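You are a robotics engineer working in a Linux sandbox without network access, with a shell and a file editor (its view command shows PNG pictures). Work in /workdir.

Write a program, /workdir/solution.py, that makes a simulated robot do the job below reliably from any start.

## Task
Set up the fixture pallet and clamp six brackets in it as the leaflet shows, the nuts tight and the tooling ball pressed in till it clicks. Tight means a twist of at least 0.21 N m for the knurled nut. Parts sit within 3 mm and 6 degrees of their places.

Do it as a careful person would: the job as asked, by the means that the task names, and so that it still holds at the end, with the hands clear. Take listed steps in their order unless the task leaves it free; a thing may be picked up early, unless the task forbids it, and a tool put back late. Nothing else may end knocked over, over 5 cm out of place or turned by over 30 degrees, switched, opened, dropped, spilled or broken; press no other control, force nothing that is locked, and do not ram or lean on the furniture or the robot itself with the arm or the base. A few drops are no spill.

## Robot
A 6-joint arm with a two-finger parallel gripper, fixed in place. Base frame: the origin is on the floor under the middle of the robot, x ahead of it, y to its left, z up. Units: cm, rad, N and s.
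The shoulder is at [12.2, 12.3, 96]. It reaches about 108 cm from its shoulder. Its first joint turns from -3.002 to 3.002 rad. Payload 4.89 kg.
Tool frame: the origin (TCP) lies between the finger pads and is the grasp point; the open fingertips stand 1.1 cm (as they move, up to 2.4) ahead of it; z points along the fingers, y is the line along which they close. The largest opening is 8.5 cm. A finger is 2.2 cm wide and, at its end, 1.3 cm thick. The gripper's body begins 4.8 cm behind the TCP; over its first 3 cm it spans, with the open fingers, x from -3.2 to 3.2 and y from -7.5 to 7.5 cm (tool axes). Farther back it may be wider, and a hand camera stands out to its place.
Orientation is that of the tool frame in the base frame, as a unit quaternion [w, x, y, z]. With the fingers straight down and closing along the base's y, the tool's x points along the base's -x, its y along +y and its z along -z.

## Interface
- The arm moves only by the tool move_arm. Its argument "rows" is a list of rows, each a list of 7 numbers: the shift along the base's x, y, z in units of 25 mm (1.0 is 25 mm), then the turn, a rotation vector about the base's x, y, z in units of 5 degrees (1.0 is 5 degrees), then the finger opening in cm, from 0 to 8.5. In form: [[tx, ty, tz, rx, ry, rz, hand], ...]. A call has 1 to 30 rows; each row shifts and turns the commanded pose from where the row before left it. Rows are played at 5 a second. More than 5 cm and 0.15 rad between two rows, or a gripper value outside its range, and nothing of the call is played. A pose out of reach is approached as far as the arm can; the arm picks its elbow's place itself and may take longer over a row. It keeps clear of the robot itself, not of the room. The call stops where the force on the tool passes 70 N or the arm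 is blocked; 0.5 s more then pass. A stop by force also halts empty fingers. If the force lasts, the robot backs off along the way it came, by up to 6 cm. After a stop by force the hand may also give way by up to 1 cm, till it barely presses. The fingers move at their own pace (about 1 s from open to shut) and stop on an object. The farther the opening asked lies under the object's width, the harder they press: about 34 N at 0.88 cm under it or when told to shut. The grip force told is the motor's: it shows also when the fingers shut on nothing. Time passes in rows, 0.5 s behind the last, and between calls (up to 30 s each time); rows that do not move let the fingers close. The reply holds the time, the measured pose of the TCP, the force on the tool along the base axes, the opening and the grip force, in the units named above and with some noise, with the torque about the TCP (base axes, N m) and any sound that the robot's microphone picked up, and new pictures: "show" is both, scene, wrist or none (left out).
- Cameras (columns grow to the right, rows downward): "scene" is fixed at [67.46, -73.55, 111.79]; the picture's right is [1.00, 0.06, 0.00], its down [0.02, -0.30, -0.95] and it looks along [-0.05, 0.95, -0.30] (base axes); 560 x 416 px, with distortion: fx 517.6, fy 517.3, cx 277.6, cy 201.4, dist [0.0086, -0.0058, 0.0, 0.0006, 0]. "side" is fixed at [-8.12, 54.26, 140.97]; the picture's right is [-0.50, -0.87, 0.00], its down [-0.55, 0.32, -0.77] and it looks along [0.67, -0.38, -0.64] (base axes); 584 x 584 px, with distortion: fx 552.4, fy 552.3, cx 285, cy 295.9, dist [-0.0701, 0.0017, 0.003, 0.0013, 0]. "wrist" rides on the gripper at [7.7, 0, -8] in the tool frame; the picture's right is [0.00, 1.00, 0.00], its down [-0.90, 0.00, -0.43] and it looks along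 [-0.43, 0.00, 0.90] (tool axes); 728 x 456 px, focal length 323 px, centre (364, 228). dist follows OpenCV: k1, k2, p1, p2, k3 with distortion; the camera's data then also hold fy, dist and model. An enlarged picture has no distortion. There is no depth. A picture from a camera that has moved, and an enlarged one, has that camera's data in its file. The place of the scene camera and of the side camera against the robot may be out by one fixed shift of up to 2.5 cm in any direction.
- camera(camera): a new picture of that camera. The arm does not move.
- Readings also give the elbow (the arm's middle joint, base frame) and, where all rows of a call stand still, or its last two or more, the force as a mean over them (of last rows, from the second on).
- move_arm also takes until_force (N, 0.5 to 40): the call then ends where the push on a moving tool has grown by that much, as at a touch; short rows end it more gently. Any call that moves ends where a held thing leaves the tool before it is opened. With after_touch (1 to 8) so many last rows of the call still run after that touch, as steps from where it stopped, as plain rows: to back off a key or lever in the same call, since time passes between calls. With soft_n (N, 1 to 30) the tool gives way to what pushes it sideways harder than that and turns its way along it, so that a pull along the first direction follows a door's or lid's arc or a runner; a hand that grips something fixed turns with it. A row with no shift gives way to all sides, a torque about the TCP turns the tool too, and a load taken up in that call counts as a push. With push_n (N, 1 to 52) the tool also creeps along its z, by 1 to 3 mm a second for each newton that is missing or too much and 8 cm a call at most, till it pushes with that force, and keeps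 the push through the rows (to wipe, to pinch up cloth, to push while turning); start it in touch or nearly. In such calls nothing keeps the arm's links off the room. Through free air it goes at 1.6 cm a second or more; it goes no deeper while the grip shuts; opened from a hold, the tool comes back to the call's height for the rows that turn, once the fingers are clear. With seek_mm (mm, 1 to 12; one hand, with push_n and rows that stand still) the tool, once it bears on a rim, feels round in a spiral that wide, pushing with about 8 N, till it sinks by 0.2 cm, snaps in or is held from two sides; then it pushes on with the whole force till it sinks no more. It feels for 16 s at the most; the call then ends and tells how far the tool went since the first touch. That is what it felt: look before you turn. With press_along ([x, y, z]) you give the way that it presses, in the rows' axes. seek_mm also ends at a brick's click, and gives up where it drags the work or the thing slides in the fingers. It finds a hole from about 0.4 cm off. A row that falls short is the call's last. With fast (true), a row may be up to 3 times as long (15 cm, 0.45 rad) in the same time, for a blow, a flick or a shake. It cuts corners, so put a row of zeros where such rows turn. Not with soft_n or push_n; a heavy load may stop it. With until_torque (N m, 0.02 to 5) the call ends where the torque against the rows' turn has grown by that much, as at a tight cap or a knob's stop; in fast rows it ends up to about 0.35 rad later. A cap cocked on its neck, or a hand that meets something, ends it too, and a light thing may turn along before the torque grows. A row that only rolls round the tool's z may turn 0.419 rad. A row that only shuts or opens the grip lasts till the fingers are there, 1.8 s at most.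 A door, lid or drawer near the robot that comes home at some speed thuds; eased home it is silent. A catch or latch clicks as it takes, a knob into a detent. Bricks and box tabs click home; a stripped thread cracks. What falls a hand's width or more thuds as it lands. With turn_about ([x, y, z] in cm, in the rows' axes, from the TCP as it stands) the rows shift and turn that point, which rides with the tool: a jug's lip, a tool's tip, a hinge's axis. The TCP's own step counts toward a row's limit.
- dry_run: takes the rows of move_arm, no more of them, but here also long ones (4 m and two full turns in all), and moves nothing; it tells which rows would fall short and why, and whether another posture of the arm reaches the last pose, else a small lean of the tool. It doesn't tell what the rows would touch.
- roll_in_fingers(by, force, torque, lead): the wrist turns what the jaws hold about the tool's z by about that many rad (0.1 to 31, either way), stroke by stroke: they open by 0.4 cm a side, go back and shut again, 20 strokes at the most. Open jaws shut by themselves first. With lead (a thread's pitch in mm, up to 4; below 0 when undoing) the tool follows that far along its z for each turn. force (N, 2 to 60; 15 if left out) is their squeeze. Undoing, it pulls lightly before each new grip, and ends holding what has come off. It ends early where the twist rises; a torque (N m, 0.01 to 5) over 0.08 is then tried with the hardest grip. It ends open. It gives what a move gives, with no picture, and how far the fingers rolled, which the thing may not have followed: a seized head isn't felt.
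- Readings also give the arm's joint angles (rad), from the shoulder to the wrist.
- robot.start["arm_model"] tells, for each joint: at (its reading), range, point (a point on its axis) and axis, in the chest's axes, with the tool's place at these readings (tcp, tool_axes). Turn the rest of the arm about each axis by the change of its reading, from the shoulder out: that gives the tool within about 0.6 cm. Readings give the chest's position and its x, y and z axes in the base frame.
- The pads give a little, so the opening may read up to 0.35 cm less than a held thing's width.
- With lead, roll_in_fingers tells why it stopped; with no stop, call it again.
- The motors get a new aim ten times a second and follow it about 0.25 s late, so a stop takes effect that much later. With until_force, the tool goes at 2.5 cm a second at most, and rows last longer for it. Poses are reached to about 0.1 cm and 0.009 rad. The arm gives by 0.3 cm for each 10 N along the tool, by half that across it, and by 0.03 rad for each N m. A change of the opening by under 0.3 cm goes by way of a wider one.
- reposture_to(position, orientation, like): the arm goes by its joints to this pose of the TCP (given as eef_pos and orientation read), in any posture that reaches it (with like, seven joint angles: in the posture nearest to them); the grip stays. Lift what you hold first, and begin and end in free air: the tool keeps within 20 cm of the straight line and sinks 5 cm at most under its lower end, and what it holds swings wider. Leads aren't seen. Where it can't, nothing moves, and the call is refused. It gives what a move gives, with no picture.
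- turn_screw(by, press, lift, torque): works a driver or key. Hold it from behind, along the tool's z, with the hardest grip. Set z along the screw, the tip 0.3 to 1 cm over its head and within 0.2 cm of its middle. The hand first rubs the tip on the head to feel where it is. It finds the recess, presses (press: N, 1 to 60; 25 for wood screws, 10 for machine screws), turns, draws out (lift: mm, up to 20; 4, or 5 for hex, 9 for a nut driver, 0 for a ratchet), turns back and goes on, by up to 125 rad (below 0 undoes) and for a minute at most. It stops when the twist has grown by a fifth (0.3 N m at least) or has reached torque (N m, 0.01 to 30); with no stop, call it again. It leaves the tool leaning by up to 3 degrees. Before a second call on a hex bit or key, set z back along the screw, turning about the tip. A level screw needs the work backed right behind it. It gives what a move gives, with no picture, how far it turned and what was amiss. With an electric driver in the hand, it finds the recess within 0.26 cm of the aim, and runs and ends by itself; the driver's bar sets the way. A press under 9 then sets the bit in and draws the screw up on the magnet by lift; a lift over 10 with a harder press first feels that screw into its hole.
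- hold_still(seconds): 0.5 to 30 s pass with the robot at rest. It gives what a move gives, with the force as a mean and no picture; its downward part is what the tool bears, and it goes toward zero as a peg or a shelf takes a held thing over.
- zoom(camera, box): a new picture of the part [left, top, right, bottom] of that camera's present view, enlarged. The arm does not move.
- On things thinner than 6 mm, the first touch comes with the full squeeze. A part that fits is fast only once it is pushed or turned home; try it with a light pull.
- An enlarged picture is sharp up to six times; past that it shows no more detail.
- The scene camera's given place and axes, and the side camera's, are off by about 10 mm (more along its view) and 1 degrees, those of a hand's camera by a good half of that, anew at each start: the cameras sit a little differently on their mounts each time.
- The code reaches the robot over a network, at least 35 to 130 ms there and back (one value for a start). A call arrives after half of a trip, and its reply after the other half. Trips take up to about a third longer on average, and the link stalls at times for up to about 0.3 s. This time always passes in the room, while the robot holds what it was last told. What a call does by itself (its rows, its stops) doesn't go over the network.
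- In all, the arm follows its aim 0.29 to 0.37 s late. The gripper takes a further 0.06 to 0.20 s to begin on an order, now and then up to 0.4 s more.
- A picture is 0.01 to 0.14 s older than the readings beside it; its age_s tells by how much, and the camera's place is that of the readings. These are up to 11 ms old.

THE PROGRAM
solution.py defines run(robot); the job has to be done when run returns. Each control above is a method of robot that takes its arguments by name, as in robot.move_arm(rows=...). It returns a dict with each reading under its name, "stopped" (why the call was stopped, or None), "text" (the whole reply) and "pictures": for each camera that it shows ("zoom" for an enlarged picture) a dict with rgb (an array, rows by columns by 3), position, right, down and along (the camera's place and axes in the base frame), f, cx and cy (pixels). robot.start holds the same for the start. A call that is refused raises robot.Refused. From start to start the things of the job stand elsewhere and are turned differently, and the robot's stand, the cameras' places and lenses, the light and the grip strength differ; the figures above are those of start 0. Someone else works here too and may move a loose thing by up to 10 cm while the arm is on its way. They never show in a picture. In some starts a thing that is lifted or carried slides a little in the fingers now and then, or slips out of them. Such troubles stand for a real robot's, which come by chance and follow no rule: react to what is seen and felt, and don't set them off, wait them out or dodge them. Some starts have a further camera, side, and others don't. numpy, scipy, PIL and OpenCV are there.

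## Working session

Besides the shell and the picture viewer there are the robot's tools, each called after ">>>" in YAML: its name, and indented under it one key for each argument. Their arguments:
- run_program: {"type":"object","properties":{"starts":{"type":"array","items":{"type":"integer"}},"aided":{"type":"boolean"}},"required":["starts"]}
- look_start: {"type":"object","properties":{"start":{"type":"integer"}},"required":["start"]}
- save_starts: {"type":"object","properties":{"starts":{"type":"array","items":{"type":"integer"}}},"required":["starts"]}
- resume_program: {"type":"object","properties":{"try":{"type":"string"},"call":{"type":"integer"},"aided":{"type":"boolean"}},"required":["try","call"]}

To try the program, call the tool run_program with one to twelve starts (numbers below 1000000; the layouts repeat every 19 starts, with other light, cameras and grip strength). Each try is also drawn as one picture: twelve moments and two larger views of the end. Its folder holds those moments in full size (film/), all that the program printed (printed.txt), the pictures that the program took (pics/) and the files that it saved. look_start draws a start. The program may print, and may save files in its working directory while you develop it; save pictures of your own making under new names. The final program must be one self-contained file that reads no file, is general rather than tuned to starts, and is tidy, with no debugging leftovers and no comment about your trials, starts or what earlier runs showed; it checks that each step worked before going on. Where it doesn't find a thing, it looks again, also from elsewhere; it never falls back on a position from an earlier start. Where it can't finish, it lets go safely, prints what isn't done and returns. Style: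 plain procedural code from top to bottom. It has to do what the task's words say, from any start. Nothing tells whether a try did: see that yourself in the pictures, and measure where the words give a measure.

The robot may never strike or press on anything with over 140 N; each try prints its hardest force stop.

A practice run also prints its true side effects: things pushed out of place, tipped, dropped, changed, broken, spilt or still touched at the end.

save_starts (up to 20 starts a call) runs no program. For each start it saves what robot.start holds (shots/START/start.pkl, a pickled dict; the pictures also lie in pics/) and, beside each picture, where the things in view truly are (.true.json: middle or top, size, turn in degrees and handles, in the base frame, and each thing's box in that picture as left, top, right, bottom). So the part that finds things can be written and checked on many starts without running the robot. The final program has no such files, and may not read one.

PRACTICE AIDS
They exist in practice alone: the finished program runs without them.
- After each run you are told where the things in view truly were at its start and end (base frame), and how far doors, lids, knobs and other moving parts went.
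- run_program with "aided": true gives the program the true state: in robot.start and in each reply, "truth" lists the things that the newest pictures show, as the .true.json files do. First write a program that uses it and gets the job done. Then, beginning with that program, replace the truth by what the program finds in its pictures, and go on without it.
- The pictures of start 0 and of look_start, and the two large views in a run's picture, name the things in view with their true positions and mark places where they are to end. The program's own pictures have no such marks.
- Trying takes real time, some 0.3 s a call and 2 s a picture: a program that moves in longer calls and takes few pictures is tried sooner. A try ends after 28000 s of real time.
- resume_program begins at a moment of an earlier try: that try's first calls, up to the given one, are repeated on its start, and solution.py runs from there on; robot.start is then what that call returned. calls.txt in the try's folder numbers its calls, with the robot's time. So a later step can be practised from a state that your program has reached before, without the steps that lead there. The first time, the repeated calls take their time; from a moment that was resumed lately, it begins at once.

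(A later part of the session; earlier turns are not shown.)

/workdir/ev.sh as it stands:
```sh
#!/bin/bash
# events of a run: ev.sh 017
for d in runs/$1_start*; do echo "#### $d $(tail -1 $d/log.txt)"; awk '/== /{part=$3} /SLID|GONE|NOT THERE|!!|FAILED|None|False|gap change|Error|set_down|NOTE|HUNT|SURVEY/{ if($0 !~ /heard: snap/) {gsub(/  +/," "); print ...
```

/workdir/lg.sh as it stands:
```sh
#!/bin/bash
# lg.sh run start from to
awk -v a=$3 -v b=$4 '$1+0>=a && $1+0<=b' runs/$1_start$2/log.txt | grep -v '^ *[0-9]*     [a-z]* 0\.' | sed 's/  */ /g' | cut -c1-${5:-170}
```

```bash
cd /workdir && ./ev.sh 018 120 | awk '/^####/{n=0} n++<34'
```

```text
#### runs/018_start20  690 END real 2062 {'nut': 3, 'washer': 1, 'ball': 1}
 30 SURVEY 97s <>
 53 lacking ['nut'] NOTE <>
 69 lower 8 False from [0.04 0.04] to [ 0.02 0.05 5.27 -0.22 0.14 0.31] [-3.1, -3.3, -1.8] <nest>
 70 lower 25 False from [0.02 0.05] to [ 0.03 0.05 1.19 0. -0.15 0.47] [0.3, 1.0, -2.2] <nest>
 72 lower 8 False from [0.02 0.06] to [ 0.02 -0.01 -0.05 0.3 0.12 0.28] [-4.5, -1.5, 2.1] <nest>
 94 lower 8 False from [-0.01 0.01] to [ 0.07 0.02 5.32 -0.19 0.33 0.15] [-1.0, -0.5, -2.1] <nest>
 95 lower 25 False from [0.07 0.02] to [ 0.09 0.1 1.1 -0.19 0.33 0.15] [0.3, -0.4, -1.6] <nest>
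 97 lower 8 False from [0.05 0.08] to [ 0. 0.04 -0.11 -0.1 0.11 0.26] [-0.1, -0.1, 1.0] <nest>
 117 lower 8 False from [ 0.04 -0.02] to [ 0.06 -0.01 5.32 0.21 0.29 0.15] [-2.8, 2.6, -1.8] <nest>
 118 lower 25 False from [ 0.06 -0.01] to [ 0.01 -0.04 0.95 0.12 0.15 0.15] [-1.5, 4.7, -1.1] <nest>
 122 lower 18 False from [ 0.01 -0.01] to [ 0. -0. -0.07 0.23 0.12 0.11] [-0.6, 4.5, 1.9] <nest>
 176 lower 8 False from [ 0.01 -0.05] to [-0.03 0.02 -0.1 0.06 -0.01 0.01] [0.0, -0.1, 5.2] <bracket>
 202 lower 8 False from [-0.02 -0.04] to [-0.05 -0.01 -0.11 0.24 0.16 0.32] [-1.5, -0.2, 5.6] <bracket>
 244 lower 8 False from [-0.01 -0.03] to [-0.05 0.17 -0.08 -0.23 -0.13 -0.19] [-0.5, -1.6, 3.1] <bracket>
 256 set_down at [-39.2 22.8 -2.2 y-64] 3s <bracket>
 325 lower 8 False from [0. 0.01] to [-0.02 0.01 -0.05 0.06 -0.03 0.38] [-1.0, 0.2, 3.9] <strap>
 357 set_down at [23.2 -2.8 -2.2 y-90] 1s <strap>
 383 lower 8 False from [ 0.01 -0.02] to [-0.02 0.09 -0.03 0.23 0.14 0.07] [0.2, -0.8, 2.9] <strap>
 417 lower 8 False from [-0.08 0.03] to [ 0.04 0.06 0.44 -0.04 -0.15 0.04] [2.2, 3.3, -0.4] <washer>
 439 lower 8 False from [0. 0.01] to [ 0.01 0.06 0.43 0.26 0.04 -0.05] [0.4, 2.3, 0.0] <washer>
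 445 look washer NOT THERE [27.7 22.5 -1.7 y45] 0.55  <washer>
 455 HUNT washer r 12 0.46 [27.6 22.4 -1.0 y-75 t169] 60s <washer>
 464 HUNT washer r 2 0.59 [27.5 22.2 -1.0 y-105 t143] 4s <washer>
 464 pick -> False gap 8.56 <washer>
 467 look washer NOT THERE [27.6 22.6 -1.5 y-105 t37] 0.33  <washer>
 477 HUNT washer r 12 0.45 [27.5 22.4 -1.3 y-60 t150] 68s <washer>
 486 HUNT washer r 2 0.58 [27.5 22.1 -1.0 y-90 t136] 7s <washer>
 486 pick -> False gap 8.48 <washer>
 494 NOTE closed to 1.8 <washer>
 496 NOTE close_on failed <washer>
 496 pick -> False gap 3.87 <washer>
 507 NOTE closed to 1.78 <washer>
 509 NOTE close_on failed <washer>
#### runs/018_start21  571 END real 1336 {}
 30 SURVEY 129s <>
 68 lower 8 False from [0.03 0.01] to [ 0.02 0.04 5.34 0.1 -0.09 0.22] [0.3, -0.8, -1.6] <nest>
 69 lower 25 False from [0.02 0.04] to [ 0.05 -0.02 1.05 0.1 -0.09 0.22] [0.1, 0.1, -2.0] <nest>
 71 lower 8 False from [ 0.04 -0.03] to [-0.03 -0. -0.09 -0.06 0.26 0.28] [-2.2, -2.3, 4.5] <nest>
 90 lower 8 False from [ 0.06 -0.06] to [-0.02 0.01 5.32 -0.15 0.01 0.13] [-0.6, 1.1, -2.7] <nest>
 91 lower 25 False from [-0.02 0.01] to [ 0.07 -0.03 1.06 -0.15 0.01 0.13] [-0.1, -1.1, -1.4] <nest>
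 93 lower 8 False from [ 0.05 -0.04] to [-0. -0.03 -0.12 0.09 -0.15 0.1 ] [-2.5, -2.3, 5.1] <nest>
 106 set_down at [5.6 16.4 -2.2 y-167] 2s <nest>
 133 lower 8 False from [-0.05 0.02] to [0.07 0.05 5.33 0. 0.17 0.2 ] [0.9, -0.4, -2.5] <nest>
 134 lower 25 False from [0.07 0.05] to [0.06 0.01 1.16 0. 0.17 0.2 ] [0.3, 0.2, -3.0] <nest>
 136 lower 8 False from [0.06 0.01] to [ 0.05 0.05 -0. -0.06 0.25 0.15] [-1.3, 0.1, 4.2] <nest>
 168 lower 8 False from [0.06 0. ] to [ 0.04 0.01 -0.03 0.21 0.04 0.33] [-1.9, -0.2, 4.4] <bracket>
 207 lower 8 False from [ 0. -0.01] to [ 0.02 -0.01 -0.11 0.11 -0.09 0.18] [0.0, -1.0, 5.1] <bracket>
 228 lower 8 False from [ 0.04 -0.03] to [ 0.05 -0.02 -0.08 0.26 0.27 -0.08] [-3.1, 0.9, 3.1] <bracket>
 247 lower 8 False from [0.02 0.04] to [ 0.07 0.02 -0.05 0.01 -0.01 -0.08] [0.3, -1.6, 4.3] <bracket>
 259 set_down at [-29.6 10.0 -2.2 y52] 3s <bracket>
 285 lower 8 False from [0.01 0.01] to [ 0.02 0. -0.08 0.15 -0.07 0.22] [-0.9, -0.7, 4.2] <bracket>
 323 lower 8 False from [-0.07 0.03] to [-0.1 0. -0.09 0.04 0.19 0.13] [-0.8, -0.8, 1.9] <strap>
 342 lower 8 False from [ 0.02 -0.01] to [ 0.08 0.01 -0.03 0.06 0.08 -0.09] [-1.7, -1.5, 3.1] <strap>
 354 set_down at [23.2 -2.8 -2.2 y83] 1s <strap>
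 384 lower 8 False from [0.04 0.07] to [ 0.06 0.04 -0.05 -0.01 0.15 0.04] [-1.0, -0.3, 2.2] <strap>
 414 lower 8 False from [-0.02 0. ] to [ 0.04 -0.06 0.5 -0.26 0.19 0. ] [-0.6, 0.2, -1.3] <washer>
 438 lower 8 False from [-0.05 0.02] to [-0. 0.07 0.5 -0.14 -0.01 -0.07] [-0.4, 0.1, 0.4] <washer>
 456 lower 8 False from [-0.01 0.01] to [ 0.04 0.06 0.49 -0.13 0.35 -0.06] [0.6, 0.3, 0.5] <washer>
 520 set_down at [7.2 24.4 -2.2 y78] 6s <nut>
#### runs/018_start22  583 END real 2182 {'nut': 3, 'strap': 3, 'bracket': 1, 'washer': 3, 'ball': 1}
 30 SURVEY 96s <>
 79 lower 8 False from [0.06 0.03] to [ 0.01 -0. 5.3 0.06 -0.03 -0.26] [-0.4, -1.0, -2.2] <nest>
 80 lower 25 False from [ 0.01 -0. ] to [-0. -0.01 1.1 0.03 0.08 -0.26] [-2.4, -0.9, -1.4] <nest>
 84 lower 18 False from [-0.05 -0.04] to [-0.05 0. -0.08 0.14 0.2 -0.26] [-6.0, -3.1, 3.7] <nest>
 101 held 0.98 [-0.03 0.07 0.63 0.23 -0.04 0.12] SLID  <nest>
 104 lower 8 False from [-0.01 0.02] to [-0. 0.05 5.28 -0.32 0.23 -0.09] [0.1, 0.0, -1.6] <nest>
 105 lower 25 False from [-0. 0.05] to [-0.08 -0.08 1.1 -0.32 0.23 -0.09] [0.3, -0.4, -1.0] <nest>
 107 lower 8 False from [-0.05 -0.05] to [ 0.01 0.04 -0.03 -0.19 0.11 -0.08] [-1.4, -0.9, 4.8] <nest>
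 119 set_down at [0.8 21.2 -2.2 y101] 2s <nest>
 143 lower 8 False from [-0.05 0.02] to [-0.02 0.03 5.24 -0.06 -0.06 0.16] [0.1, -0.5, -1.8] <nest>
 144 lower 25 False from [-0.02 0.03] to [-0.08 0.02 1.04 -0.06 -0.06 0.16] [0.3, -0.8, -2.0] <nest>
 146 lower 8 False from [-0.06 0.03] to [-0. 0.04 -0.04 0.05 -0.02 0.13] [-0.8, -1.1, 6.1] <nest>
 167 NOTE closed to 0.0 <bracket>
 169 NOTE close_on failed <bracket>
 169 pick -> False gap 7.34 <bracket>
 216 look bracket NOT THERE [-14.4 -9.1 -2.2 y79] 0.00  <bracket>
 226 HUNT bracket r 12 0.50 [-8.0 -8.2 -1.2 y-101 t163] 58s <bracket>
 235 HUNT bracket r 2 0.58 [-7.9 -8.2 -1.1 y-101 t166] 11s <bracket>
 235 pick -> False gap 8.51 <bracket>
 250 lower 8 False from [-0.02 -0.03] to [ 0.01 0. -0.05 -0.11 -0.38 -0.03] [-1.6, -1.3, 5.6] <bracket>
 283 set_down at [-18.4 22.8 -2.2 y90] 1s <bracket>
 301 !! move_arm stopped in row 4: the held thing left the tool; the commanded pose is [] [61.38, 56.99, 89.64] 0.02 [0. <bracket>
 301 gap change 5.79 0.02 at [-18.5 22.8 13.4 y-90 t180] <bracket>
 301 insert -> False gap 0.02 <bracket>
 311 HUNT bracket r 12 0.70 [-15.9 31.7 -3.3 y99 t58] 48s <bracket>
 322 HUNT bracket r 2 0.51 [-14.6 31.8 -1.2 y-92 t164] 15s <bracket>
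 326 look bracket NOT THERE [-7.9 -8.2 1.8 y-101 t166] 0.31  <bracket>
 336 HUNT bracket r 12 0.55 [-8.1 -8.1 -1.2 y-102 t165] 83s <bracket>
 345 HUNT bracket r 2 0.59 [-8.0 -8.1 -1.2 y-102 t166] 19s <bracket>
 345 pick -> False gap 8.49 <bracket>
 348 look bracket NOT THERE [-8.0 -8.1 1.6 y-102 t166] 0.32  <bracket>
 358 HUNT bracket r 12 0.52 [-8.1 -8.1 -1.3 y-102 t172] 68s <bracket>
 367 HUNT bracket r 2 0.73 [-8.1 -8.1 -2.2 y79] 13s <bracket>
#### runs/018_start25  500 END real 1248 {}
 30 SURVEY 89s <>
 57 lower 8 False from [0.02 0.05] to [-0.02 0.08 5.29 0.25 0.18 -0.21] [-0.5, 0.2, -2.0] <nest>
 58 lower 25 False from [-0.02 0.08] to [ 0.02 0.07 1.1 -0.03 -0.05 0.21] [0.5, -0.1, -2.2] <nest>
 60 lower 8 False from [-0. 0.11] to [-0.02 0.11 -0.11 0.1 0.06 0.14] [-1.3, -1.0, 5.0] <nest>
 79 lower 8 False from [-0.04 -0.02] to [-0.03 -0.04 5.29 0.08 0.02 -0.01] [-0.7, 0.4, -1.6] <nest>
 80 lower 25 False from [-0.03 -0.04] to [ 0.01 0.01 1.16 0.08 0.02 -0.01] [0.2, 0.0, -3.0] <nest>
 82 lower 8 False from [-0. 0.] to [-0.01 -0.03 -0.07 0.11 -0.03 -0.13] [0.7, 2.0, 3.4] <nest>
 100 lower 8 False from [-0.03 -0.06] to [-0.04 -0.07 5.3 -0.28 0.01 -0.18] [-0.4, 0.5, -1.5] <nest>
 101 lower 25 False from [-0.04 -0.07] to [-0.06 -0.01 1.07 -0.28 0.01 -0.18] [-0.2, 0.4, -1.0] <nest>
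 103 lower 8 False from [-0.03 0. ] to [ 0.01 -0. -0.06 -0.11 -0.2 -0.16] [-1.7, -0.5, 3.6] <nest>
 132 lower 8 False from [0.01 0.02] to [ 0.02 0.03 -0.06 0.24 0.2 -0.13] [-0.6, 0.7, 5.4] <bracket>
 152 lower 8 False from [ 0.02 -0. ] to [ 0.06 0.04 -0.08 -0.07 -0.33 0.26] [-0.5, 0.1, 3.8] <bracket>
 174 lower 8 False from [0.01 0.02] to [ 0.05 0.05 -0.06 0.23 0.07 -0.24] [-1.3, -0.5, 4.4] <bracket>
 213 lower 8 False from [0.04 0.01] to [ 0.05 0.06 -0.14 0.05 -0.05 -0.18] [-0.5, -0.8, 3.8] <bracket>
 229 held 0.85 [-0.04 -0.03 0.31 0.95 -0.83 -0.66] SLID  <bracket>
 233 lower 8 False from [0.01 0.03] to [ 0.04 0.04 -0.02 0.19 -0.13 -0.07] [-2.2, 0.0, 4.3] <bracket>
 272 lower 8 False from [ 0.02 -0.03] to [-0.05 0.05 -0.05 0.33 0.23 0.05] [-1.0, -0.4, 4.1] <strap>
 290 lower 8 False from [ 0.03 -0.03] to [-0.02 0.03 -0.04 -0.03 -0.05 -0.03] [-0.7, -2.1, 5.4] <strap>
 309 lower 8 False from [ 0.02 -0.02] to [ 0.08 -0.01 -0.02 -0.16 -0.08 0.13] [-0.8, -0.7, 5.0] <strap>
 337 lower 8 False from [0.06 0. ] to [ 0.05 0.07 0.48 0.23 -0.27 -0.01] [-0.4, 0.6, -0.4] <washer>
 355 lower 8 False from [-0.03 0.01] to [ 0.01 0.02 0.33 -0.1 -0.2 -0.13] [-0.4, 0.6, -1.3] <washer>
 373 lower 8 False from [ 0.02 -0.02] to [-0.03 0.06 0.48 0.25 0.04 -0.18] [0.4, 0.7, -0.5] <washer>
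 389 look nut NOT THERE [34.0 17.3 -2.2 y45] 0.00  <nut>
 399 HUNT nut r 12 0.96 [28.2 14.3 -2.2 y15] 28s <nut>
 408 HUNT nut r 2 0.73 [28.1 14.3 -2.2 y-105] 11s <nut>
 408 pick -> False gap 8.5 <nut>
 454 set_down at [21.6 27.6 -2.2 y52] 3s <nut>
#### runs/018_start26  652 END real 1784 {}
 30 SURVEY 131s <>
 73 lower 8 False from [ 0.06 -0.03] to [ 0.06 -0.02 5.34 0.17 -0.01 0.06] [0.4, -0.2, -0.9] <nest>
 74 lower 25 False from [ 0.06 -0.02] to [ 0.09 0.01 1.18 0.19 -0.12 0.05] [-0.2, -0.4, -0.9] <nest>
 76 lower 8 False from [ 0.08 -0.01] to [ 0.07 -0.03 -0.12 0.21 -0.11 0.12] [-2.1, -0.8, 2.3] <nest>
 96 lower 8 False from [-0.01 0.06] to [-0.01 0.03 5.25 0.12 -0.04 0.24] [0.3, 0.2, -1.0] <nest>
 97 lower 25 False from [-0.01 0.03] to [-0. 0.01 1.09 0.12 -0.04 0.24] [0.0, 0.0, -1.2] <nest>
 99 lower 8 False from [-0.05 0.03] to [-0.01 0.05 -0.08 0.3 0.18 0.16] [0.2, -0.8, 4.7] <nest>
 114 gap change 1.63 0.01 at [2.0 18.2 13.5 y-93 t180] <nest>
 115 !! move_arm stopped in row 1: the held thing left the tool; the commanded pose is [] [65.34, 39.18, 89.77] 0.01 [-1 <nest>
 115 insert -> False gap 0.01 <nest>
 125 HUNT nest r 12 0.79 [2.2 17.8 -2.3 y24] 77s <nest>
 134 HUNT nest r 2 0.95 [2.2 17.8 -2.3 y24] 14s <nest>
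 150 lower 8 False from [-0.03 0.07] to [-0.02 -0.02 5.33 0.16 0.35 0.05] [-0.6, 0.2, -2.1] <nest>
 151 lower 25 False from [-0.02 -0.02] to [-0.06 0.02 1.16 0.16 0.35 0.05] [0.0, -1.0, -2.6] <nest>
 153 lower 8 False from [-0.02 0.04] to [ 0.03 0.06 -0.08 0.35 0.09 0.01] [-0.6, 0.4, 2.9] <nest>
 207 lower 8 False from [ 0. -0.02] to [-0. -0. -0.09 0.04 -0.07 0.05] [0.7, 0.4, 2.5] <bracket>
 241 set_down at [-29.6 8.4 -2.2 y142] 3s <bracket>
 261 held 0.86 [ 0.15 0.09 -0.31 0.07 -0.34 -0.11] SLID  <bracket>
 263 lower 8 False from [-0.02 -0.01] to [ 0.03 -0.06 -0.09 0.23 0.05 -0.13] [-0.9, -0.4, 5.3] <bracket>
 275 set_down at [-28.0 10.0 -2.2 y-72] 2s <bracket>
 311 set_down at [-12.0 18.0 -2.2 y-105] 2s <bracket>
 335 lower 8 False from [-0.04 0. ] to [-0.03 0.05 -0.07 0.01 -0.27 -0.04] [-1.7, -0.6, 5.4] <bracket>
 372 lower 8 False from [-0.05 0.05] to [ 0.05 0.01 -0.1 0.07 -0.03 0.06] [-0.3, -0.7, 3.7] <strap>
 392 lower 8 False from [-0.03 0.02] to [-0.03 -0.05 -0.13 0.08 0.11 0.32] [-0.8, -0.6, 2.4] <strap>
 405 !! move_arm stopped in row 6: the held thing left the tool; the commanded pose is [] [64.99, 11.9, 79.52] 0.02 [-0. <strap>
 405 gap change 2.8 0.02 at [21.1 -1.4 3.2 y-102 t180] <strap>
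 405 pick -> False gap 0.02 <strap>
 422 HUNT strap r 12 0.80 [21.1 -1.4 -2.3 y-100 t4] 59s <strap>
 431 HUNT strap r 2 0.95 [21.0 -1.4 -2.2 y-100] 16s <strap>
 447 lower 8 False from [-0.05 0.02] to [-0.01 -0. -0.1 0.15 0.33 0.24] [-0.3, 0.2, 3.1] <strap>
 475 lower 8 False from [-0.04 -0.02] to [ 0.02 -0.01 0.39 -0.02 0.19 0.06] [0.0, 0.7, -0.5] <washer>
 494 lower 8 False from [ 0.04 -0. ] to [0.03 0.03 0.41 0.2 0.16 0.1 ] [0.2, -0.7, 1.0] <washer>
 514 lower 8 False from [0.03 0.02] to [ 0.01 0.04 0.59 -0.22 0.02 -0.25] [2.8, 1.1, 0.7] <washer>
#### runs/018_start27  667 END real 1845 {}
 30 SURVEY 126s <>
 61 lower 8 False from [ 0.02 -0. ] to [-0.06 -0.02 5.21 -0.11 0.11 0.36] [0.8, -0.8, -2.8] <nest>
 62 lower 25 False from [-0.06 -0.02] to [ 0.02 0.05 1.07 -0.11 0.11 0.36] [-0.1, -1.1, -2.2] <nest>
 85 lower 8 False from [-0.01 -0. ] to [ 0.02 0.02 5.35 0.03 0.13 -0.18] [0.1, 0.7, -2.5] <nest>
 86 lower 25 False from [0.02 0.02] to [ 0.02 0.08 1.11 0.03 0.13 -0.18] [0.4, -0.3, -1.1] <nest>
 88 lower 8 False from [0.04 0.07] to [ 0.02 0.01 -0.09 0.01 0.06 -0.16] [-1.2, -1.1, 3.1] <nest>
 102 gap change 1.69 1.33 at [-20.2 24.1 7.9 y-111 t180] <nest>
 103 !! move_arm stopped in row 3: the held thing left the tool; the commanded pose is [] [48.43, 53.77, 83.96] 0.0 [-0. <nest>
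 103 insert -> False gap 0.0 <nest>
 113 HUNT nest r 12 0.78 [-19.7 24.2 -2.2 y-87] 72s <nest>
 122 HUNT nest r 2 0.88 [-19.7 24.2 -2.3 y93] 14s <nest>
 139 lower 8 False from [0.02 0.04] to [-0.03 0.06 5.33 -0.2 0.31 -0.4 ] [0.2, 0.3, -2.2] <nest>
 140 lower 25 False from [-0.03 0.06] to [-0.06 0. 1.1 -0.2 0.31 -0.4 ] [-0.3, 0.0, -1.1] <nest>
 142 lower 8 False from [-0.05 0.02] to [-0.01 0.05 -0.07 -0.06 0.23 -0.38] [-1.1, 0.0, 2.7] <nest>
 206 !! move_arm stopped in row 6: the held thing left the tool; the commanded pose is [] [41.18, 63.78, 80.71] 0.01 [-0 <bracket>
 206 gap change 5.81 0.01 at [-32.5 23.4 4.5 y-162 t180] <bracket>
 206 pick -> False gap 0.01 <bracket>
 216 HUNT bracket r 12 0.72 [-32.4 23.4 -2.2 y18] 56s <bracket>
 225 HUNT bracket r 2 0.73 [-32.5 23.4 -2.3 y18] 11s <bracket>
 237 held 0.84 [-0.02 -0.07 0.39 0.69 -0.74 -0.63] SLID  <bracket>
 241 lower 8 False from [ 0.04 -0. ] to [ 0.07 -0. -0.07 0.1 -0.63 0.35] [-2.4, -0.5, 5.6] <bracket>
 279 lower 8 False from [-0.01 0.03] to [-0.01 0.02 -0.04 0.03 -0.18 -0.01] [-0.9, 0.7, 5.0] <bracket>
 292 set_down at [-39.2 22.8 -2.2 y-62] 3s <bracket>
 295 !! move_arm stopped in row 5: the held thing left the tool; the commanded pose is ['heard: thud'] [35.93, 67.82, 81 <bracket>
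 295 gap change 5.81 0.01 at [-39.0 22.6 4.9 y-62 t160] <bracket>
 305 HUNT bracket r 12 0.75 [-37.0 18.7 1.3 y118 t172] 46s <bracket>
 314 HUNT bracket r 2 0.72 [-37.0 18.6 1.4 y-62 t180] 13s <bracket>
 322 set_down at [-29.5 11.6 -0.9 y88 t100] 14s <bracket>
 339 set_down at [-31.0 7.7 -0.9 y-153 t100] 13s <bracket>
 358 set_down at [-28.0 3.6 -2.2 y58] 4s <bracket>
 384 lower 8 False from [-0.02 0.03] to [ 0.03 0.03 -0.08 0.05 -0.38 0.12] [-1.5, 0.5, 4.8] <bracket>
 432 set_down at [13.6 14.8 -2.2 y-176] 2s <strap>
 468 set_down at [34.4 19.6 -2.2 y84] 3s <strap>
#### runs/018_start28  564 END real 1443 {}
 30 SURVEY 119s <>
 74 lower 8 False from [0.01 0.01] to [-0.01 0.02 5.33 0.33 0.07 -0.05] [-0.3, -0.8, -1.4] <nest>
 75 lower 25 False from [-0.01 0.02] to [ 0.01 -0.04 1.2 0.39 -0.02 -0.11] [0.7, 2.2, -1.8] <nest>
 77 lower 8 False from [-0.03 -0.03] to [ 0. 0.02 -0.11 0.22 -0.14 0.01] [-1.2, 0.5, 2.8] <nest>
 96 lower 8 False from [ 0.05 -0.02] to [-0.04 -0.01 5.32 0.17 -0.09 0.03] [0.2, -0.9, -2.3] <nest>
 97 lower 25 False from [-0.04 -0.01] to [ 0. -0.04 1.05 -0.24 -0.09 0.1 ] [0.5, 0.4, -2.4] <nest>
 106 look nest NOT THERE [-6.2 16.5 -2.2 y79] 0.00  <nest>
 116 HUNT nest r 12 0.79 [-12.4 15.1 -2.3 y-95] 70s <nest>
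 125 HUNT nest r 2 0.87 [-12.4 15.2 -2.3 y85] 13s <nest>
 125 pick -> False gap 8.54 <nest>
 143 lower 8 False from [ 0.06 -0. ] to [ 0.02 -0.07 5.33 0.04 -0.16 0.26] [0.6, -0.5, -2.6] <nest>
 144 lower 25 False from [ 0.02 -0.07] to [ 0.03 -0.07 1.19 0.04 -0.16 0.26] [-0.8, 1.2, -1.9] <nest>
 146 lower 8 False from [ 0.02 -0.06] to [-0.03 -0.01 -0.04 0.34 -0.06 0.26] [-1.0, 3.7, -0.3] <nest>
 175 lower 8 False from [-0.05 0.01] to [-0.07 0.04 -0.05 0.01 0.24 -0.02] [-0.8, -0.6, 4.0] <bracket>
 196 lower 8 False from [-0.01 -0.01] to [ 0.02 -0. -0.08 0.14 0.21 0.19] [-2.0, -0.8, 6.5] <bracket>
 218 lower 8 False from [-0.03 0.03] to [-0.02 0.05 -0.07 -0.24 -0.28 0.25] [-1.5, 0.0, 6.7] <bracket>
 258 lower 8 False from [-0.02 0.02] to [ 0. -0.1 -0.06 0.02 -0.61 -0.41] [2.3, 2.0, 3.5] <bracket>
 271 set_down at [-29.6 5.2 -2.2 y-100] 1s <bracket>
 335 lower 8 False from [-0.04 0.01] to [-0.02 -0.03 -0.08 0.01 0.07 0.16] [2.1, 0.6, 3.7] <strap>
 354 lower 8 False from [-0.02 -0.05] to [ 0.02 -0.02 -0.1 0.01 -0.08 0.02] [0.0, -1.3, 3.4] <strap>
 377 lower 8 False from [0.05 0.07] to [ 0.05 0.01 -0.14 0.02 0.15 0.09] [0.0, -0.4, 2.7] <strap>
 407 lower 8 False from [ 0.04 -0.02] to [ 0.04 -0.02 0.46 0.19 -0.05 -0.08] [1.3, 3.3, 1.0] <washer>
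 428 lower 8 False from [0.05 0.04] to [ 0. 0.12 0.49 0.19 -0.11 -0.08] [1.0, -1.6, -0.2] <washer>
 448 lower 8 False from [0.04 0.03] to [-0. 0.02 0.43 0.07 0.23 0.35] [-0.3, 0.2, 0.3] <washer>
 510 set_down at [20.0 22.8 -2.2 y48] 2s <nut>
 556 seat ball [-0.02 -0. 0.21 0. 0. -0. ] 0.84 NOTE <ball>
#### runs/018_start29  533 END real 1216 {}
 30 SURVEY 122s <>
 72 lower 8 False from [-0.03 0.02] to [ 0.04 0.03 5.31 -0.01 0.11 -0.02] [0.4, 0.8, -1.9] <nest>
 73 lower 25 False from [0.04 0.03] to [ 0.03 0.01 1.11 -0.01 0.11 -0.02] [-0.4, 0.1, -2.0] <nest>
 75 lower 8 False from [0.05 0.01] to [ 0.03 -0.01 -0.08 0.04 0.08 0.06] [-2.2, -0.1, 4.6] <nest>
 94 lower 8 False from [-0.03 0.02] to [ 0.04 0.02 5.31 0.38 -0.17 -0.17] [0.3, 0.5, -3.1] <nest>
 95 lower 25 False from [0.04 0.02] to [ 0.04 0.04 1.08 0.38 -0.17 -0.17] [0.1, 0.0, -1.4] <nest>
 116 lower 8 False from [ 0.06 -0.02] to [-0.04 0.01 5.24 -0.06 -0.17 0.42] [-0.2, -0.2, -1.7] <nest>
 117 lower 25 False from [-0.04 0.01] to [ 0.02 0.03 1.05 -0.06 -0.17 0.42] [-0.6, 0.2, -2.2] <nest>
 212 lower 8 False from [ 0.01 -0.01] to [ 0.05 -0.01 -0.07 0. -0.23 0.07] [-1.6, -0.4, 5.7] <bracket>
 232 lower 8 False from [0.02 0.05] to [ 0.04 0.06 -0.09 0.11 0.03 0.03] [-0.2, 0.4, 3.1] <bracket>
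 301 set_down at [20.0 18.0 -2.2 y159] 1s <strap>
 338 set_down at [-5.6 14.8 -2.2 y157] 4s <strap>
 364 lower 8 False from [ 0.05 -0.01] to [-0.01 0.04 -0.09 0.23 0.13 0.02] [0.2, -1.8, 3.6] <strap>
 396 lower 8 False from [ 0.05 -0.02] to [0.06 0.02 0.45 0.3 0.32 0.05] [0.3, 0.5, -0.1] <washer>
 414 lower 8 False from [0.02 0.02] to [-0.02 0.04 0.43 0.05 0.03 0.33] [2.4, 1.5, 0.2] <washer>
 432 lower 8 False from [-0.02 0.02] to [ 0.04 0.05 0.46 -0.17 -0.03 -0.09] [0.5, -0.1, 0.2] <washer>
 488 set_down at [20.0 26.0 -2.2 y43] 4s <nut>
#### runs/018_start30  658 END real 1533 {}
 30 SURVEY 88s <>
 50 lower 8 False from [0.01 0.06] to [ 0.08 0.06 5.26 -0.28 -0.1 -0.03] [0.2, 0.9, -1.4] <nest>
 51 lower 25 False from [0.08 0.06] to [ 0.08 0.04 1.11 -0.28 -0.1 -0.03] [0.4, -0.4, -1.5] <nest>
 72 lower 8 False from [0.02 0.07] to [-0.01 -0.04 5.31 0.22 0.13 -0.15] [-0.7, -0.2, -1.8] <nest>
 73 lower 25 False from [-0.01 -0.04] to [-0.03 -0.06 1.16 0.22 0.13 -0.15] [-0.4, -0.7, -1.0] <nest>
 75 lower 8 False from [-0.03 -0.09] to [ 0.03 -0.03 -0.06 0.05 -0.11 -0.07] [-2.5, 2.6, 1.1] <nest>
 97 lower 8 False from [0.03 0.03] to [-0.09 -0.03 5.36 0.3 -0.02 -0.23] [1.2, 0.3, -2.3] <nest>
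 98 lower 25 False from [-0.09 -0.03] to [-0.01 -0.09 1.16 0.3 -0.02 -0.23] [-0.1, 0.1, -2.5] <nest>
 128 lower 8 False from [-0.05 -0.06] to [-0.05 -0.01 -0.07 0.07 0.09 -0.31] [-1.8, 0.0, 4.2] <bracket>
 147 lower 8 False from [-0.04 -0.01] to [ 0.01 0.03 -0.05 0.16 -0.01 0.02] [-0.2, -0.1, 5.1] <bracket>
 198 set_down at [-29.6 6.8 -2.2 y89] 2s <bracket>
 239 NOTE closed to 1.31 <bracket>
 241 NOTE close_on failed <bracket>
 241 pick -> False gap 2.34 <bracket>
 250 NOTE closed to 1.33 <bracket>
 252 NOTE close_on failed <bracket>
 252 pick -> False gap 2.32 <bracket>
 260 NOTE closed to 1.32 <bracket>
 262 NOTE close_on failed <bracket>
 262 pick -> False gap 2.33 <bracket>
 271 NOTE closed to 1.34 <bracket>
 273 NOTE close_on failed <bracket>
 273 pick -> False gap 2.33 <bracket>
 285 set_down at [-37.6 26.0 -2.2 y117] 2s <bracket>
 304 !! move_arm stopped in row 12: the held thing left the tool; the commanded pose is [] [46.72, 37.75, 85.65] 0.0 [0. <bracket>
 304 gap change 5.78 0.0 at [-15.1 8.9 9.4 y-116 t180] <bracket>
 304 insert -> False gap 0.0 <bracket>
 321 HUNT bracket r 12 0.72 [-25.2 12.5 -1.8 y-89] 40s <bracket>
 330 HUNT bracket r 2 0.79 [-25.3 12.5 -1.8 y-89] 12s <bracket>
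 387 lower 8 False from [0.04 0.07] to [-0.05 -0.08 -0.07 -0.09 0.12 -0.05] [-1.3, -0.3, 3.0] <strap>
 396 NOTE descent stop [ 0.01 -0.19 0.57 0.58 0.06 0.11] [0.4, -0.3, 1.0] [0.05, 0.01, 0.01] gap 3.49 <strap>
 398 NOTE descent stop [ 0.09 0.06 0.53 0.14 -0.08 0.11] [0.4, -0.7, 1.6] [0.04, 0.0, 0.02] gap 3.49 <strap>
 400 NOTE close_on failed <strap>
#### runs/018_start32  549 END real 1322 {}
 30 SURVEY 88s <>
 80 lower 8 False from [-0.03 -0.01] to [ 0.01 -0.04 5.27 0.07 0.2 0.27] [0.3, 0.8, -2.6] <nest>
 81 lower 25 False from [ 0.01 -0.04] to [ 0.01 -0.06 1.05 0.07 0.2 0.27] [-0.1, 0.3, -3.0] <nest>
 102 lower 8 False from [-0.01 -0.05] to [-0. -0.08 5.27 -0.06 -0.19 -0.12] [-0.1, -0.6, -2.3] <nest>
 103 lower 25 False from [-0. -0.08] to [-0.01 -0.01 1.1 0.07 -0.38 -0.12] [0.4, 1.9, -1.2] <nest>
 124 lower 8 False from [-0.04 -0.03] to [-0.03 -0.01 5.27 0.28 -0.13 0.17] [-0.4, -0.2, -1.8] <nest>
 125 lower 25 False from [-0.03 -0.01] to [ 0.02 -0.01 1.04 0.28 -0.13 0.17] [-0.3, -0.8, -1.6] <nest>
 156 lower 8 False from [ 0.04 -0.02] to [ 0.06 -0.02 -0.05 -0.17 -0.26 0.1 ] [-1.3, 0.2, 5.2] <bracket>
 231 lower 8 False from [ 0.01 -0.04] to [ 0.02 -0.02 -0.05 0.06 0.11 0.11] [-1.3, 1.7, 4.7] <bracket>
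 251 lower 8 False from [-0.05 -0.03] to [-0.01 0.04 -0.03 0.02 -0.08 0.02] [-1.8, -0.1, 4.3] <bracket>
 290 lower 8 False from [0.03 0.01] to [ 0.1 0.01 -0.04 -0.08 -0.03 -0.1 ] [-0.9, -1.1, 4.3] <strap>
 321 set_down at [28.0 -2.8 -2.2 y28] 2s <strap>
 350 lower 8 False from [-0.06 -0.01] to [-0.01 -0.02 -0.04 -0.14 0.18 -0.13] [-1.0, -0.5, 4.3] <strap>
 395 lower 8 False from [0.07 0.03] to [ 0.06 0.06 0.4 0.07 -0.24 0.05] [0.8, 2.6, 2.7] <washer>
 413 lower 8 False from [-0.04 -0. ] to [ 0.02 0.01 0.47 -0.05 -0.14 -0.25] [0.9, 2.3, 1.1] <washer>
 431 lower 8 False from [-0. 0.02] to [-0.01 0.03 0.47 -0.18 -0.02 -0.39] [0.1, -0.5, -0.3] <washer>
 488 set_down at [23.2 16.4 -2.2 y-14] 3s <nut>
 521 set_down at [29.6 16.4 -2.2 y36] 3s <ball>
#### runs/018_start33  695 END real 1914 {}
 30 SURVEY 113s <>
 49 lacking ['nut'] NOTE <>
 66 lower 8 False from [0.02 0.04] to [-0. 0.05 5.42 -0.06 -0.09 -0.02] [-0.1, -0.9, -1.6] <nest>
 67 lower 25 False from [-0. 0.05] to [-0. -0.01 1.11 -0.06 -0.09 -0.02] [-0.3, -0.7, -1.6] <nest>
 69 lower 8 False from [-0.02 -0.02] to [-0. -0. -0.11 -0.01 -0.23 0.05] [0.2, 1.5, 3.3] <nest>
 88 lower 8 False from [-0.06 -0.02] to [-0.01 -0. 5.37 0.06 0.45 -0.13] [1.0, -0.1, -2.1] <nest>
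 89 lower 25 False from [-0.01 -0. ] to [-0.05 -0.01 1.07 0.06 0.45 -0.13] [0.1, -0.4, -1.7] <nest>
 114 lower 8 False from [-0.02 0.03] to [ 0.05 -0.02 5.35 -0.28 0.22 0.01] [-0.4, -0.1, -2.0] <nest>
 115 lower 25 False from [ 0.05 -0.02] to [ 0.04 0.01 1.23 -0.43 0.19 0.01] [0.2, -0.1, -1.6] <nest>
 117 lower 8 False from [0.03 0.05] to [ 0. -0.01 -0.03 -0.09 0.25 0.03] [-1.9, -3.3, -0.7] <nest>
 222 set_down at [-31.2 8.4 -2.2 y-9] 4s <bracket>
 245 held 0.82 [ 0.08 -0.01 -0.29 -0.01 -0.55 -0.01] SLID  <bracket>
 249 lower 8 False from [0.04 0.01] to [ 0.03 0.08 -0.09 -0.14 -0.27 -0.21] [0.6, 1.8, 4.8] <bracket>
 262 set_down at [-29.6 3.6 -2.2 y42] 3s <bracket>
 289 lower 8 False from [-0.06 -0.03] to [-0.01 -0.04 -0.05 -0.04 -0.24 0.18] [0.3, 1.3, 5.2] <bracket>
 328 lower 8 False from [ 0.04 -0.03] to [-0.04 -0.02 -0.07 -0.07 -0.1 0.16] [4.5, -1.8, 0.4] <strap>
 401 lower 8 False from [0.04 0.04] to [ 0.07 0.06 0.46 -0.06 0.11 -0.15] [0.8, 2.3, 0.9] <washer>
 422 lower 8 False from [-0.04 -0. ] to [ 0.02 0.14 0.55 -0.1 -0.04 -0.35] [1.4, -0.8, -0.4] <washer>
 440 lower 8 False from [-0.02 0. ] to [ 0.03 0.07 -0.19 -0.29 0.3 0.11] [-0.5, 0.1, -0.3] <washer>
 508 SURVEY 9s <nut>
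 514 look nut NOT THERE [-59.3 1.6 -2.2 y45] 0.19  <nut>
 514 lacking ['nut'] NOTE <nut>
 524 HUNT nut r 12 0.35 [-61.2 1.4 -1.6 y179 t99] 36s <nut>
 535 HUNT nut r 2 0.41 [-60.9 0.4 -0.7 y-0 t77] 3s <nut>
 545 HUNT nut r 12 0.34 [15.4 -7.4 -2.3 y14 t2] 20s <nut>
 554 HUNT nut r 2 0.39 [15.4 -7.4 -2.2 y60] 7s <nut>
 572 SURVEY 8s <nut>
 575 lacking ['nut'] NOTE <nut>
 585 HUNT nut r 12 0.39 [-60.8 -0.4 -1.0 y-1 t79] 36s <nut>
 594 HUNT nut r 2 0.43 [-58.8 -0.9 -1.5 y-180 t58] 6s <nut>
 604 HUNT nut r 12 0.42 [15.4 -7.3 -2.2 y-75 t3] 43s <nut>
 613 HUNT nut r 2 0.42 [15.4 -7.4 -2.2 y-75] 3s <nut>
 631 SURVEY 12s <nut>
#### runs/018_start34  630 END real 1572 {}
 30 SURVEY 119s <>
 63 lower 8 False from [ 0.06 -0.03] to [ 0.06 -0.01 5.25 -0.05 -0.26 -0.24] [-0.4, -0.1, -1.6] <nest>
 64 lower 25 False from [ 0.06 -0.01] to [-0.01 -0.05 1.22 0.08 -0.35 -0.24] [1.4, 2.9, -0.4] <nest>
 66 lower 8 False from [ 0.01 -0.08] to [ 0.02 -0.02 -0.11 0.07 -0.35 0.06] [-0.5, 3.2, 3.4] <nest>
 84 lower 8 False from [-0.02 -0.05] to [ 0.01 -0.04 5.17 0.03 0.1 0.04] [-0.7, 0.3, -1.6] <nest>
 85 lower 25 False from [ 0.01 -0.04] to [-0.05 0. 0.99 0.03 0.1 0.04] [0.7, 0.3, -2.0] <nest>
 87 lower 8 False from [-0.08 0. ] to [-0.05 0. -0.08 -0.02 -0.14 0.11] [-0.4, -1.0, 4.1] <nest>
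 94 look nest NOT THERE [-12.2 16.8 -2.2 y107] 0.00  <nest>
 104 HUNT nest r 12 0.80 [-3.4 14.7 -2.2 y-76] 61s <nest>
 113 HUNT nest r 2 0.90 [-3.4 14.7 -2.3 y-76] 19s <nest>
 113 pick -> False gap 8.49 <nest>
 131 lower 8 False from [0.03 0.07] to [ 0.02 0.01 5.29 0.24 -0.08 -0.09] [0.8, 0.4, -1.9] <nest>
 132 lower 25 False from [0.02 0.01] to [ 0.01 0.11 1.31 0.02 -0.04 -0.09] [-3.3, -4.2, -0.6] <nest>
 136 lower 18 False from [0.01 0.05] to [ 0.03 0.04 -0.05 -0.04 0.17 -0.24] [-1.8, -1.2, 4.2] <nest>
 170 lower 8 False from [0.06 0.05] to [ 0.03 0.05 -0.02 0. -0.15 0.22] [-1.4, -0.3, 4.9] <bracket>
 190 lower 8 False from [ 0.03 -0.02] to [ 0.04 -0.04 -0.05 0.01 -0.13 0.05] [-1.2, -0.4, 5.5] <bracket>
 264 lower 8 False from [0. 0.] to [-0.02 0.06 -0.08 0.22 -0.09 0.16] [-0.3, 0.4, 6.9] <bracket>
 285 lower 8 False from [ 0. -0.05] to [ 0.05 0.09 -0.14 -0.17 0.25 -0.26] [-0.4, 0.5, -0.1] <bracket>
 326 lower 8 False from [-0.05 -0. ] to [ 0.03 -0.07 -0.08 0.36 0.07 0.24] [0.0, -0.2, 3.3] <strap>
 346 lower 8 False from [-0. 0.04] to [ 0.02 -0.04 -0.08 0.04 -0.18 0.04] [0.1, 0.0, 4.4] <strap>
 367 lower 8 False from [0.06 0.03] to [-0. -0.08 -0.03 0.16 -0.09 -0.24] [0.6, 0.2, 0.4] <strap>
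 398 lower 8 False from [-0. 0.04] to [-0.03 -0.01 0.61 -0.1 -0.25 0.12] [2.0, 2.7, 0.2] <washer>
 400 lower 18 False from [0. 0.] to [ 0.02 -0.01 0.56 -0.09 -0.36 0.06] [1.7, 4.4, 1.0] <washer>
 406 lower 8 False from [ 0.03 -0.02] to [ 0.03 0.01 0.37 0.13 0.42 -0.02] [-0.2, 0.8, -0.4] <washer>
 448 lower 8 False from [0.04 0.06] to [ 0.13 0.03 0.45 -0.05 0.1 0.26] [-0.7, 0.0, 2.6] <washer>
 472 lower 8 False from [0.03 0.06] to [ 0.01 0.07 0.6 0.04 -0.01 -0.13] [-0.1, 0.2, -0.5] <washer>
 474 lower 18 False from [0. 0.08] to [ 0.04 0.16 0.56 -0.07 -0. -0.14] [2.2, 0.1, -1.2] <washer>
 479 lower 8 False from [0.03 0.05] to [ 0.02 0.12 0.31 0.1 -0. 0.35] [1.9, -0.4, -0.1] <washer>
 500 set_down at [21.6 18.0 -2.2 y60] 2s <nut>
 539 set_down at [21.6 18.0 -2.2 y20] 2s <nut>
 582 set_down at [21.6 18.0 -2.2 y-74] 4s <nut>
 586 held 0.48 [-0.06 -0.01 0.2 -0.17 0.44 -0.26] NOTE poor <nut>
```

```bash
cd /workdir && sed -i 's/|False|/|-> False|/' ev.sh
sed -n '/SURVEY/,/==/p' runs/018_start20/log.txt | head -14 | cut -c1-260; sed -n '/SURVEY/,/==/p' runs/018_start33/log.txt | head -14| cut -c1-260; ./lg.sh 018 30 225 290 150 | head -50
```

```text
  30 SURVEY 97s
  30     nest 0.85@[2.5 15.1 -2.2 y-166] 0.84@[16.5 22.6 -2.2 y-173] 0.81@[-10.7 17.6 -2.2 y106]
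  30     nut 0.84@[36.8 15.0 -2.2 y45] 0.79@[30.5 30.7 -2.2 y45]
  30     strap 0.80@[21.1 0.3 -2.2 y41] 0.78@[12.3 12.7 -2.2 y124] 0.70@[36.3 -2.8 -2.2 y-150] 0.36@[-48.7 -0.9 -2.1 y92]
  30     bracket 0.82@[-26.9 9.6 -1.8 y105] 0.76@[-42.1 -5.6 -2.2 y119] 0.75@[-21.8 23.4 -2.2 y141] 0.69@[-28.4 0.1 -1.8 y172] 0.68@[-42.1 4.7 -2.2 y78] 0.60@[-41.4 21.8 -2.2 y116] 0.38@[-70.7 36.0 -2.2 y90]
  30     washer 0.68@[27.5 7.6 -0.5 y45] 0.56@[22.6 7.6 -0.6 y45] 0.47@[27.5 22.4 -1.7 y45] 0.45@[32.5 7.6 -0.4 y45] 0.38@[-48.4 1.7 -1.5 y45] 0.34@[-48.3 -2.4 -1.6 y45]
  30     ball 0.77@[26.6 14.2 -2.2 y45]
  33    look bracket [-28.4 0.1 -1.9 y-8] 0.90 moved [  -0.02    0.02   -0.02 -179.84] [0.86, 0.72] 
  37    look bracket [-42.1 4.7 -2.2 y-102] 0.77 moved [  -0.03    0.04   -0.   -179.89] [0.88, 0.32] 
  41    look washer [27.5 7.7 -0.6 y45] 0.95 moved [ 0.09  0.08 -0.08  0.  ]  
  45    look bracket [-41.4 21.9 -2.2 y-64] 0.79 moved [  0.02   0.11  -0.   179.68] [0.92, 0.33] 
  49    look washer [22.5 7.7 -0.6 y45] 0.96 moved [ 0.04  0.12 -0.01  0.  ]  
  53    look washer [27.7 22.5 -1.7 y45] 0.67 moved [ 0.23 -0.11  0.02 -0.  ]  
  53    lacking ['nut'] NOTE
  30 SURVEY 113s
  30     nest 0.90@[-10.8 14.8 -2.2 y-172] 0.84@[3.0 21.5 -2.2 y74] 0.84@[18.3 19.5 -2.2 y-162]
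  30     nut 0.84@[31.6 35.5 -2.2 y45] 0.78@[33.8 25.4 -2.2 y45]
  30     strap 0.79@[30.8 -3.1 -2.2 y73] 0.75@[33.0 14.9 -2.2 y-170] 0.57@[20.6 -1.3 -2.2 y167] 0.39@[-49.7 17.5 -2.1 y90]
  30     bracket 0.78@[-16.9 -6.8 -2.1 y41] 0.76@[-44.0 9.6 -2.2 y170] 0.75@[-27.4 -7.1 -2.2 y92] 0.74@[-42.4 -4.6 -2.2 y42] 0.70@[-25.8 22.0 -2.2 y99] 0.65@[-14.2 25.1 -2.2 y144] 0.38@[-58.5 11.8 -2.2 y90] 0.35@[21.2 7.9 -2.2 y-179] 0.34@[-58.8 15.0 -2.2 y92]
  30     washer 0.65@[34.7 7.8 -1.6 y45] 0.61@[27.5 7.7 -0.6 y45] 0.57@[22.6 7.6 -0.7 y45] 0.51@[-59.9 12.4 -1.4 y45] 0.48@[27.5 22.4 -1.6 y45] 0.35@[-48.5 -2.4 -2.1 y45] 0.35@[-48.6 1.8 -2.2 y45]
  30     ball 0.71@[26.3 14.3 -2.2 y45]
  33    look washer [34.5 7.8 -1.6 y45] 0.85 moved [-0.04  0.13 -0.02  0.  ]  
  37    look bracket [-14.3 25.1 -2.2 y143] 0.74 moved [-0.03  0.03 -0.   -0.22] [0.77, 0.42] 
  41    look washer [27.4 7.8 -0.7 y45] 0.96 moved [ 0.05  0.15 -0.02  0.  ]  
  45    look strap [20.5 -1.3 -2.2 y167] 0.89 moved [-0.05  0.04 -0.    0.26]  
  49    look washer [22.5 7.8 -0.7 y45] 0.94 moved [ 0.02  0.19  0.02 -0.  ]  
  49    lacking ['nut'] NOTE
  49 == nest [-10.8 14.8 -2.2 y-172] to [-9.6 0.0 0.0 y0] sim 93 real 244
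 225 held 0.93 [-0.01 -0.01 -0.03 -0.08 -1.62 0.06] 
 227 lower 8 True from [0.01 0.02] to [ 0.01 0.02 -0.05 0.09 0.04 0.12] [0.4, 0.5, 0.9]
 230 seat bracket [-0. 0.05 -0.05 0. 0. 0.01] 0.98 
 230 == bracket [-42.6 21.5 -2.2 y117] to [12.0 0.0 0.8 y-0] sim 351 real 606
 234 look bracket [-42.5 21.5 -2.2 y-63] 0.90 moved [ 0.06 -0.03 -0. 179.86] [0.89, 0.0] 
 234 grasp cost 3.21 fit 0 w 0.8 open 2.3 lean 30 posture [17.28 -2.09]
 239 NOTE closed to 1.31
 241 NOTE close_on failed
 241 pick -> False gap 2.34
 241 == bracket [-42.5 21.5 -2.2 y-63] to [12.0 0.0 0.8 y-0] sim 372 real 625
 245 look bracket [-42.5 21.5 -2.2 y117] 0.85 moved [ -0.04 -0.01 -0. -179.99] [0.87, 0.81] 
 245 grasp cost 3.34 fit 0 w 0.8 open 2.3 lean -40 posture [15.85 0.95]
 250 NOTE closed to 1.33
 252 NOTE close_on failed
 252 pick -> False gap 2.32
 252 == bracket [-42.5 21.5 -2.2 y117] to [12.0 0.0 0.8 y-0] sim 392 real 646
 255 look bracket [-42.5 21.5 -2.2 y116] 0.93 moved [-0.03 -0.01 0. -0.32] [0.95, 0.93] 
 255 grasp cost 7.34 fit 0 w 0.8 open 2.3 lean -40 posture [15.98 0.95]
 260 NOTE closed to 1.32
 262 NOTE close_on failed
 262 pick -> False gap 2.33
 262 == bracket [-42.5 21.5 -2.2 y116] to [12.0 0.0 0.8 y-0] sim 405 real 663
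 266 look bracket [-42.5 21.5 -2.2 y-63] 0.88 moved [ 0.07 -0.02 -0. -179.77] [0.89, 0.0] 
 266 grasp cost 7.21 fit 0 w 0.8 open 2.3 lean 30 posture [17.34 -2.09]
 271 NOTE closed to 1.34
 273 NOTE close_on failed
 273 pick -> False gap 2.33
 273 == bracket [-42.5 21.5 -2.2 y-63] to [12.0 0.0 0.8 y-0] sim 425 real 688
 277 look bracket [-42.6 21.4 -2.2 y117] 0.91 moved [ -0.1 0.03 0. -179.56] [1.0, 0.0] 
 277 grasp cost 8.43 fit 0 w 0.8 open 2.3 lean 10 posture [19.4 -1.94]
 285 set_down at [-37.6 26.0 -2.2 y117] 2s
 289 held 0.84 [-0.03 -0.04 0.03 0.38 0.22 0.18] 
```

```bash
cd /workdir && ls runs/018_start33/h* runs/018_start20/h*.jpg | head -30; python3 - <<'E'
import cv2,numpy as np,glob
a=[cv2.imread(f) for f in ['runs/018_start33/h0554_nut.jpg','runs/018_start33/h0535_nut.jpg','runs/018_start20/h0464_washer.jpg','runs/018_start22/h0235_bracket.jpg']]
a=[cv2.resize(x,(1500,int(1500*x.shape[0]/x.shape[1]))) for x in a]
cv2.imwrite('m.png',np.vstack(a))
E
```

```text
runs/018_start20/h0455_washer.jpg
runs/018_start20/h0464_washer.jpg
runs/018_start20/h0477_washer.jpg
runs/018_start20/h0486_washer.jpg
runs/018_start20/h0534_washer.jpg
runs/018_start20/h0543_washer.jpg
runs/018_start20/h0592_washer.jpg
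runs/018_start20/h0601_washer.jpg
runs/018_start20/h0614_washer.jpg
runs/018_start20/h0623_washer.jpg
runs/018_start20/h0658_washer.jpg
runs/018_start20/h0667_washer.jpg
runs/018_start33/h0524_nut.jpg
runs/018_start33/h0524_nut.pkl
runs/018_start33/h0535_nut.jpg
runs/018_start33/h0535_nut.pkl
runs/018_start33/h0545_nut.jpg
runs/018_start33/h0545_nut.pkl
runs/018_start33/h0554_nut.jpg
runs/018_start33/h0554_nut.pkl
runs/018_start33/h0585_nut.jpg
runs/018_start33/h0585_nut.pkl
runs/018_start33/h0594_nut.jpg
runs/018_start33/h0594_nut.pkl
runs/018_start33/h0604_nut.jpg
runs/018_start33/h0604_nut.pkl
runs/018_start33/h0613_nut.jpg
runs/018_start33/h0613_nut.pkl
```

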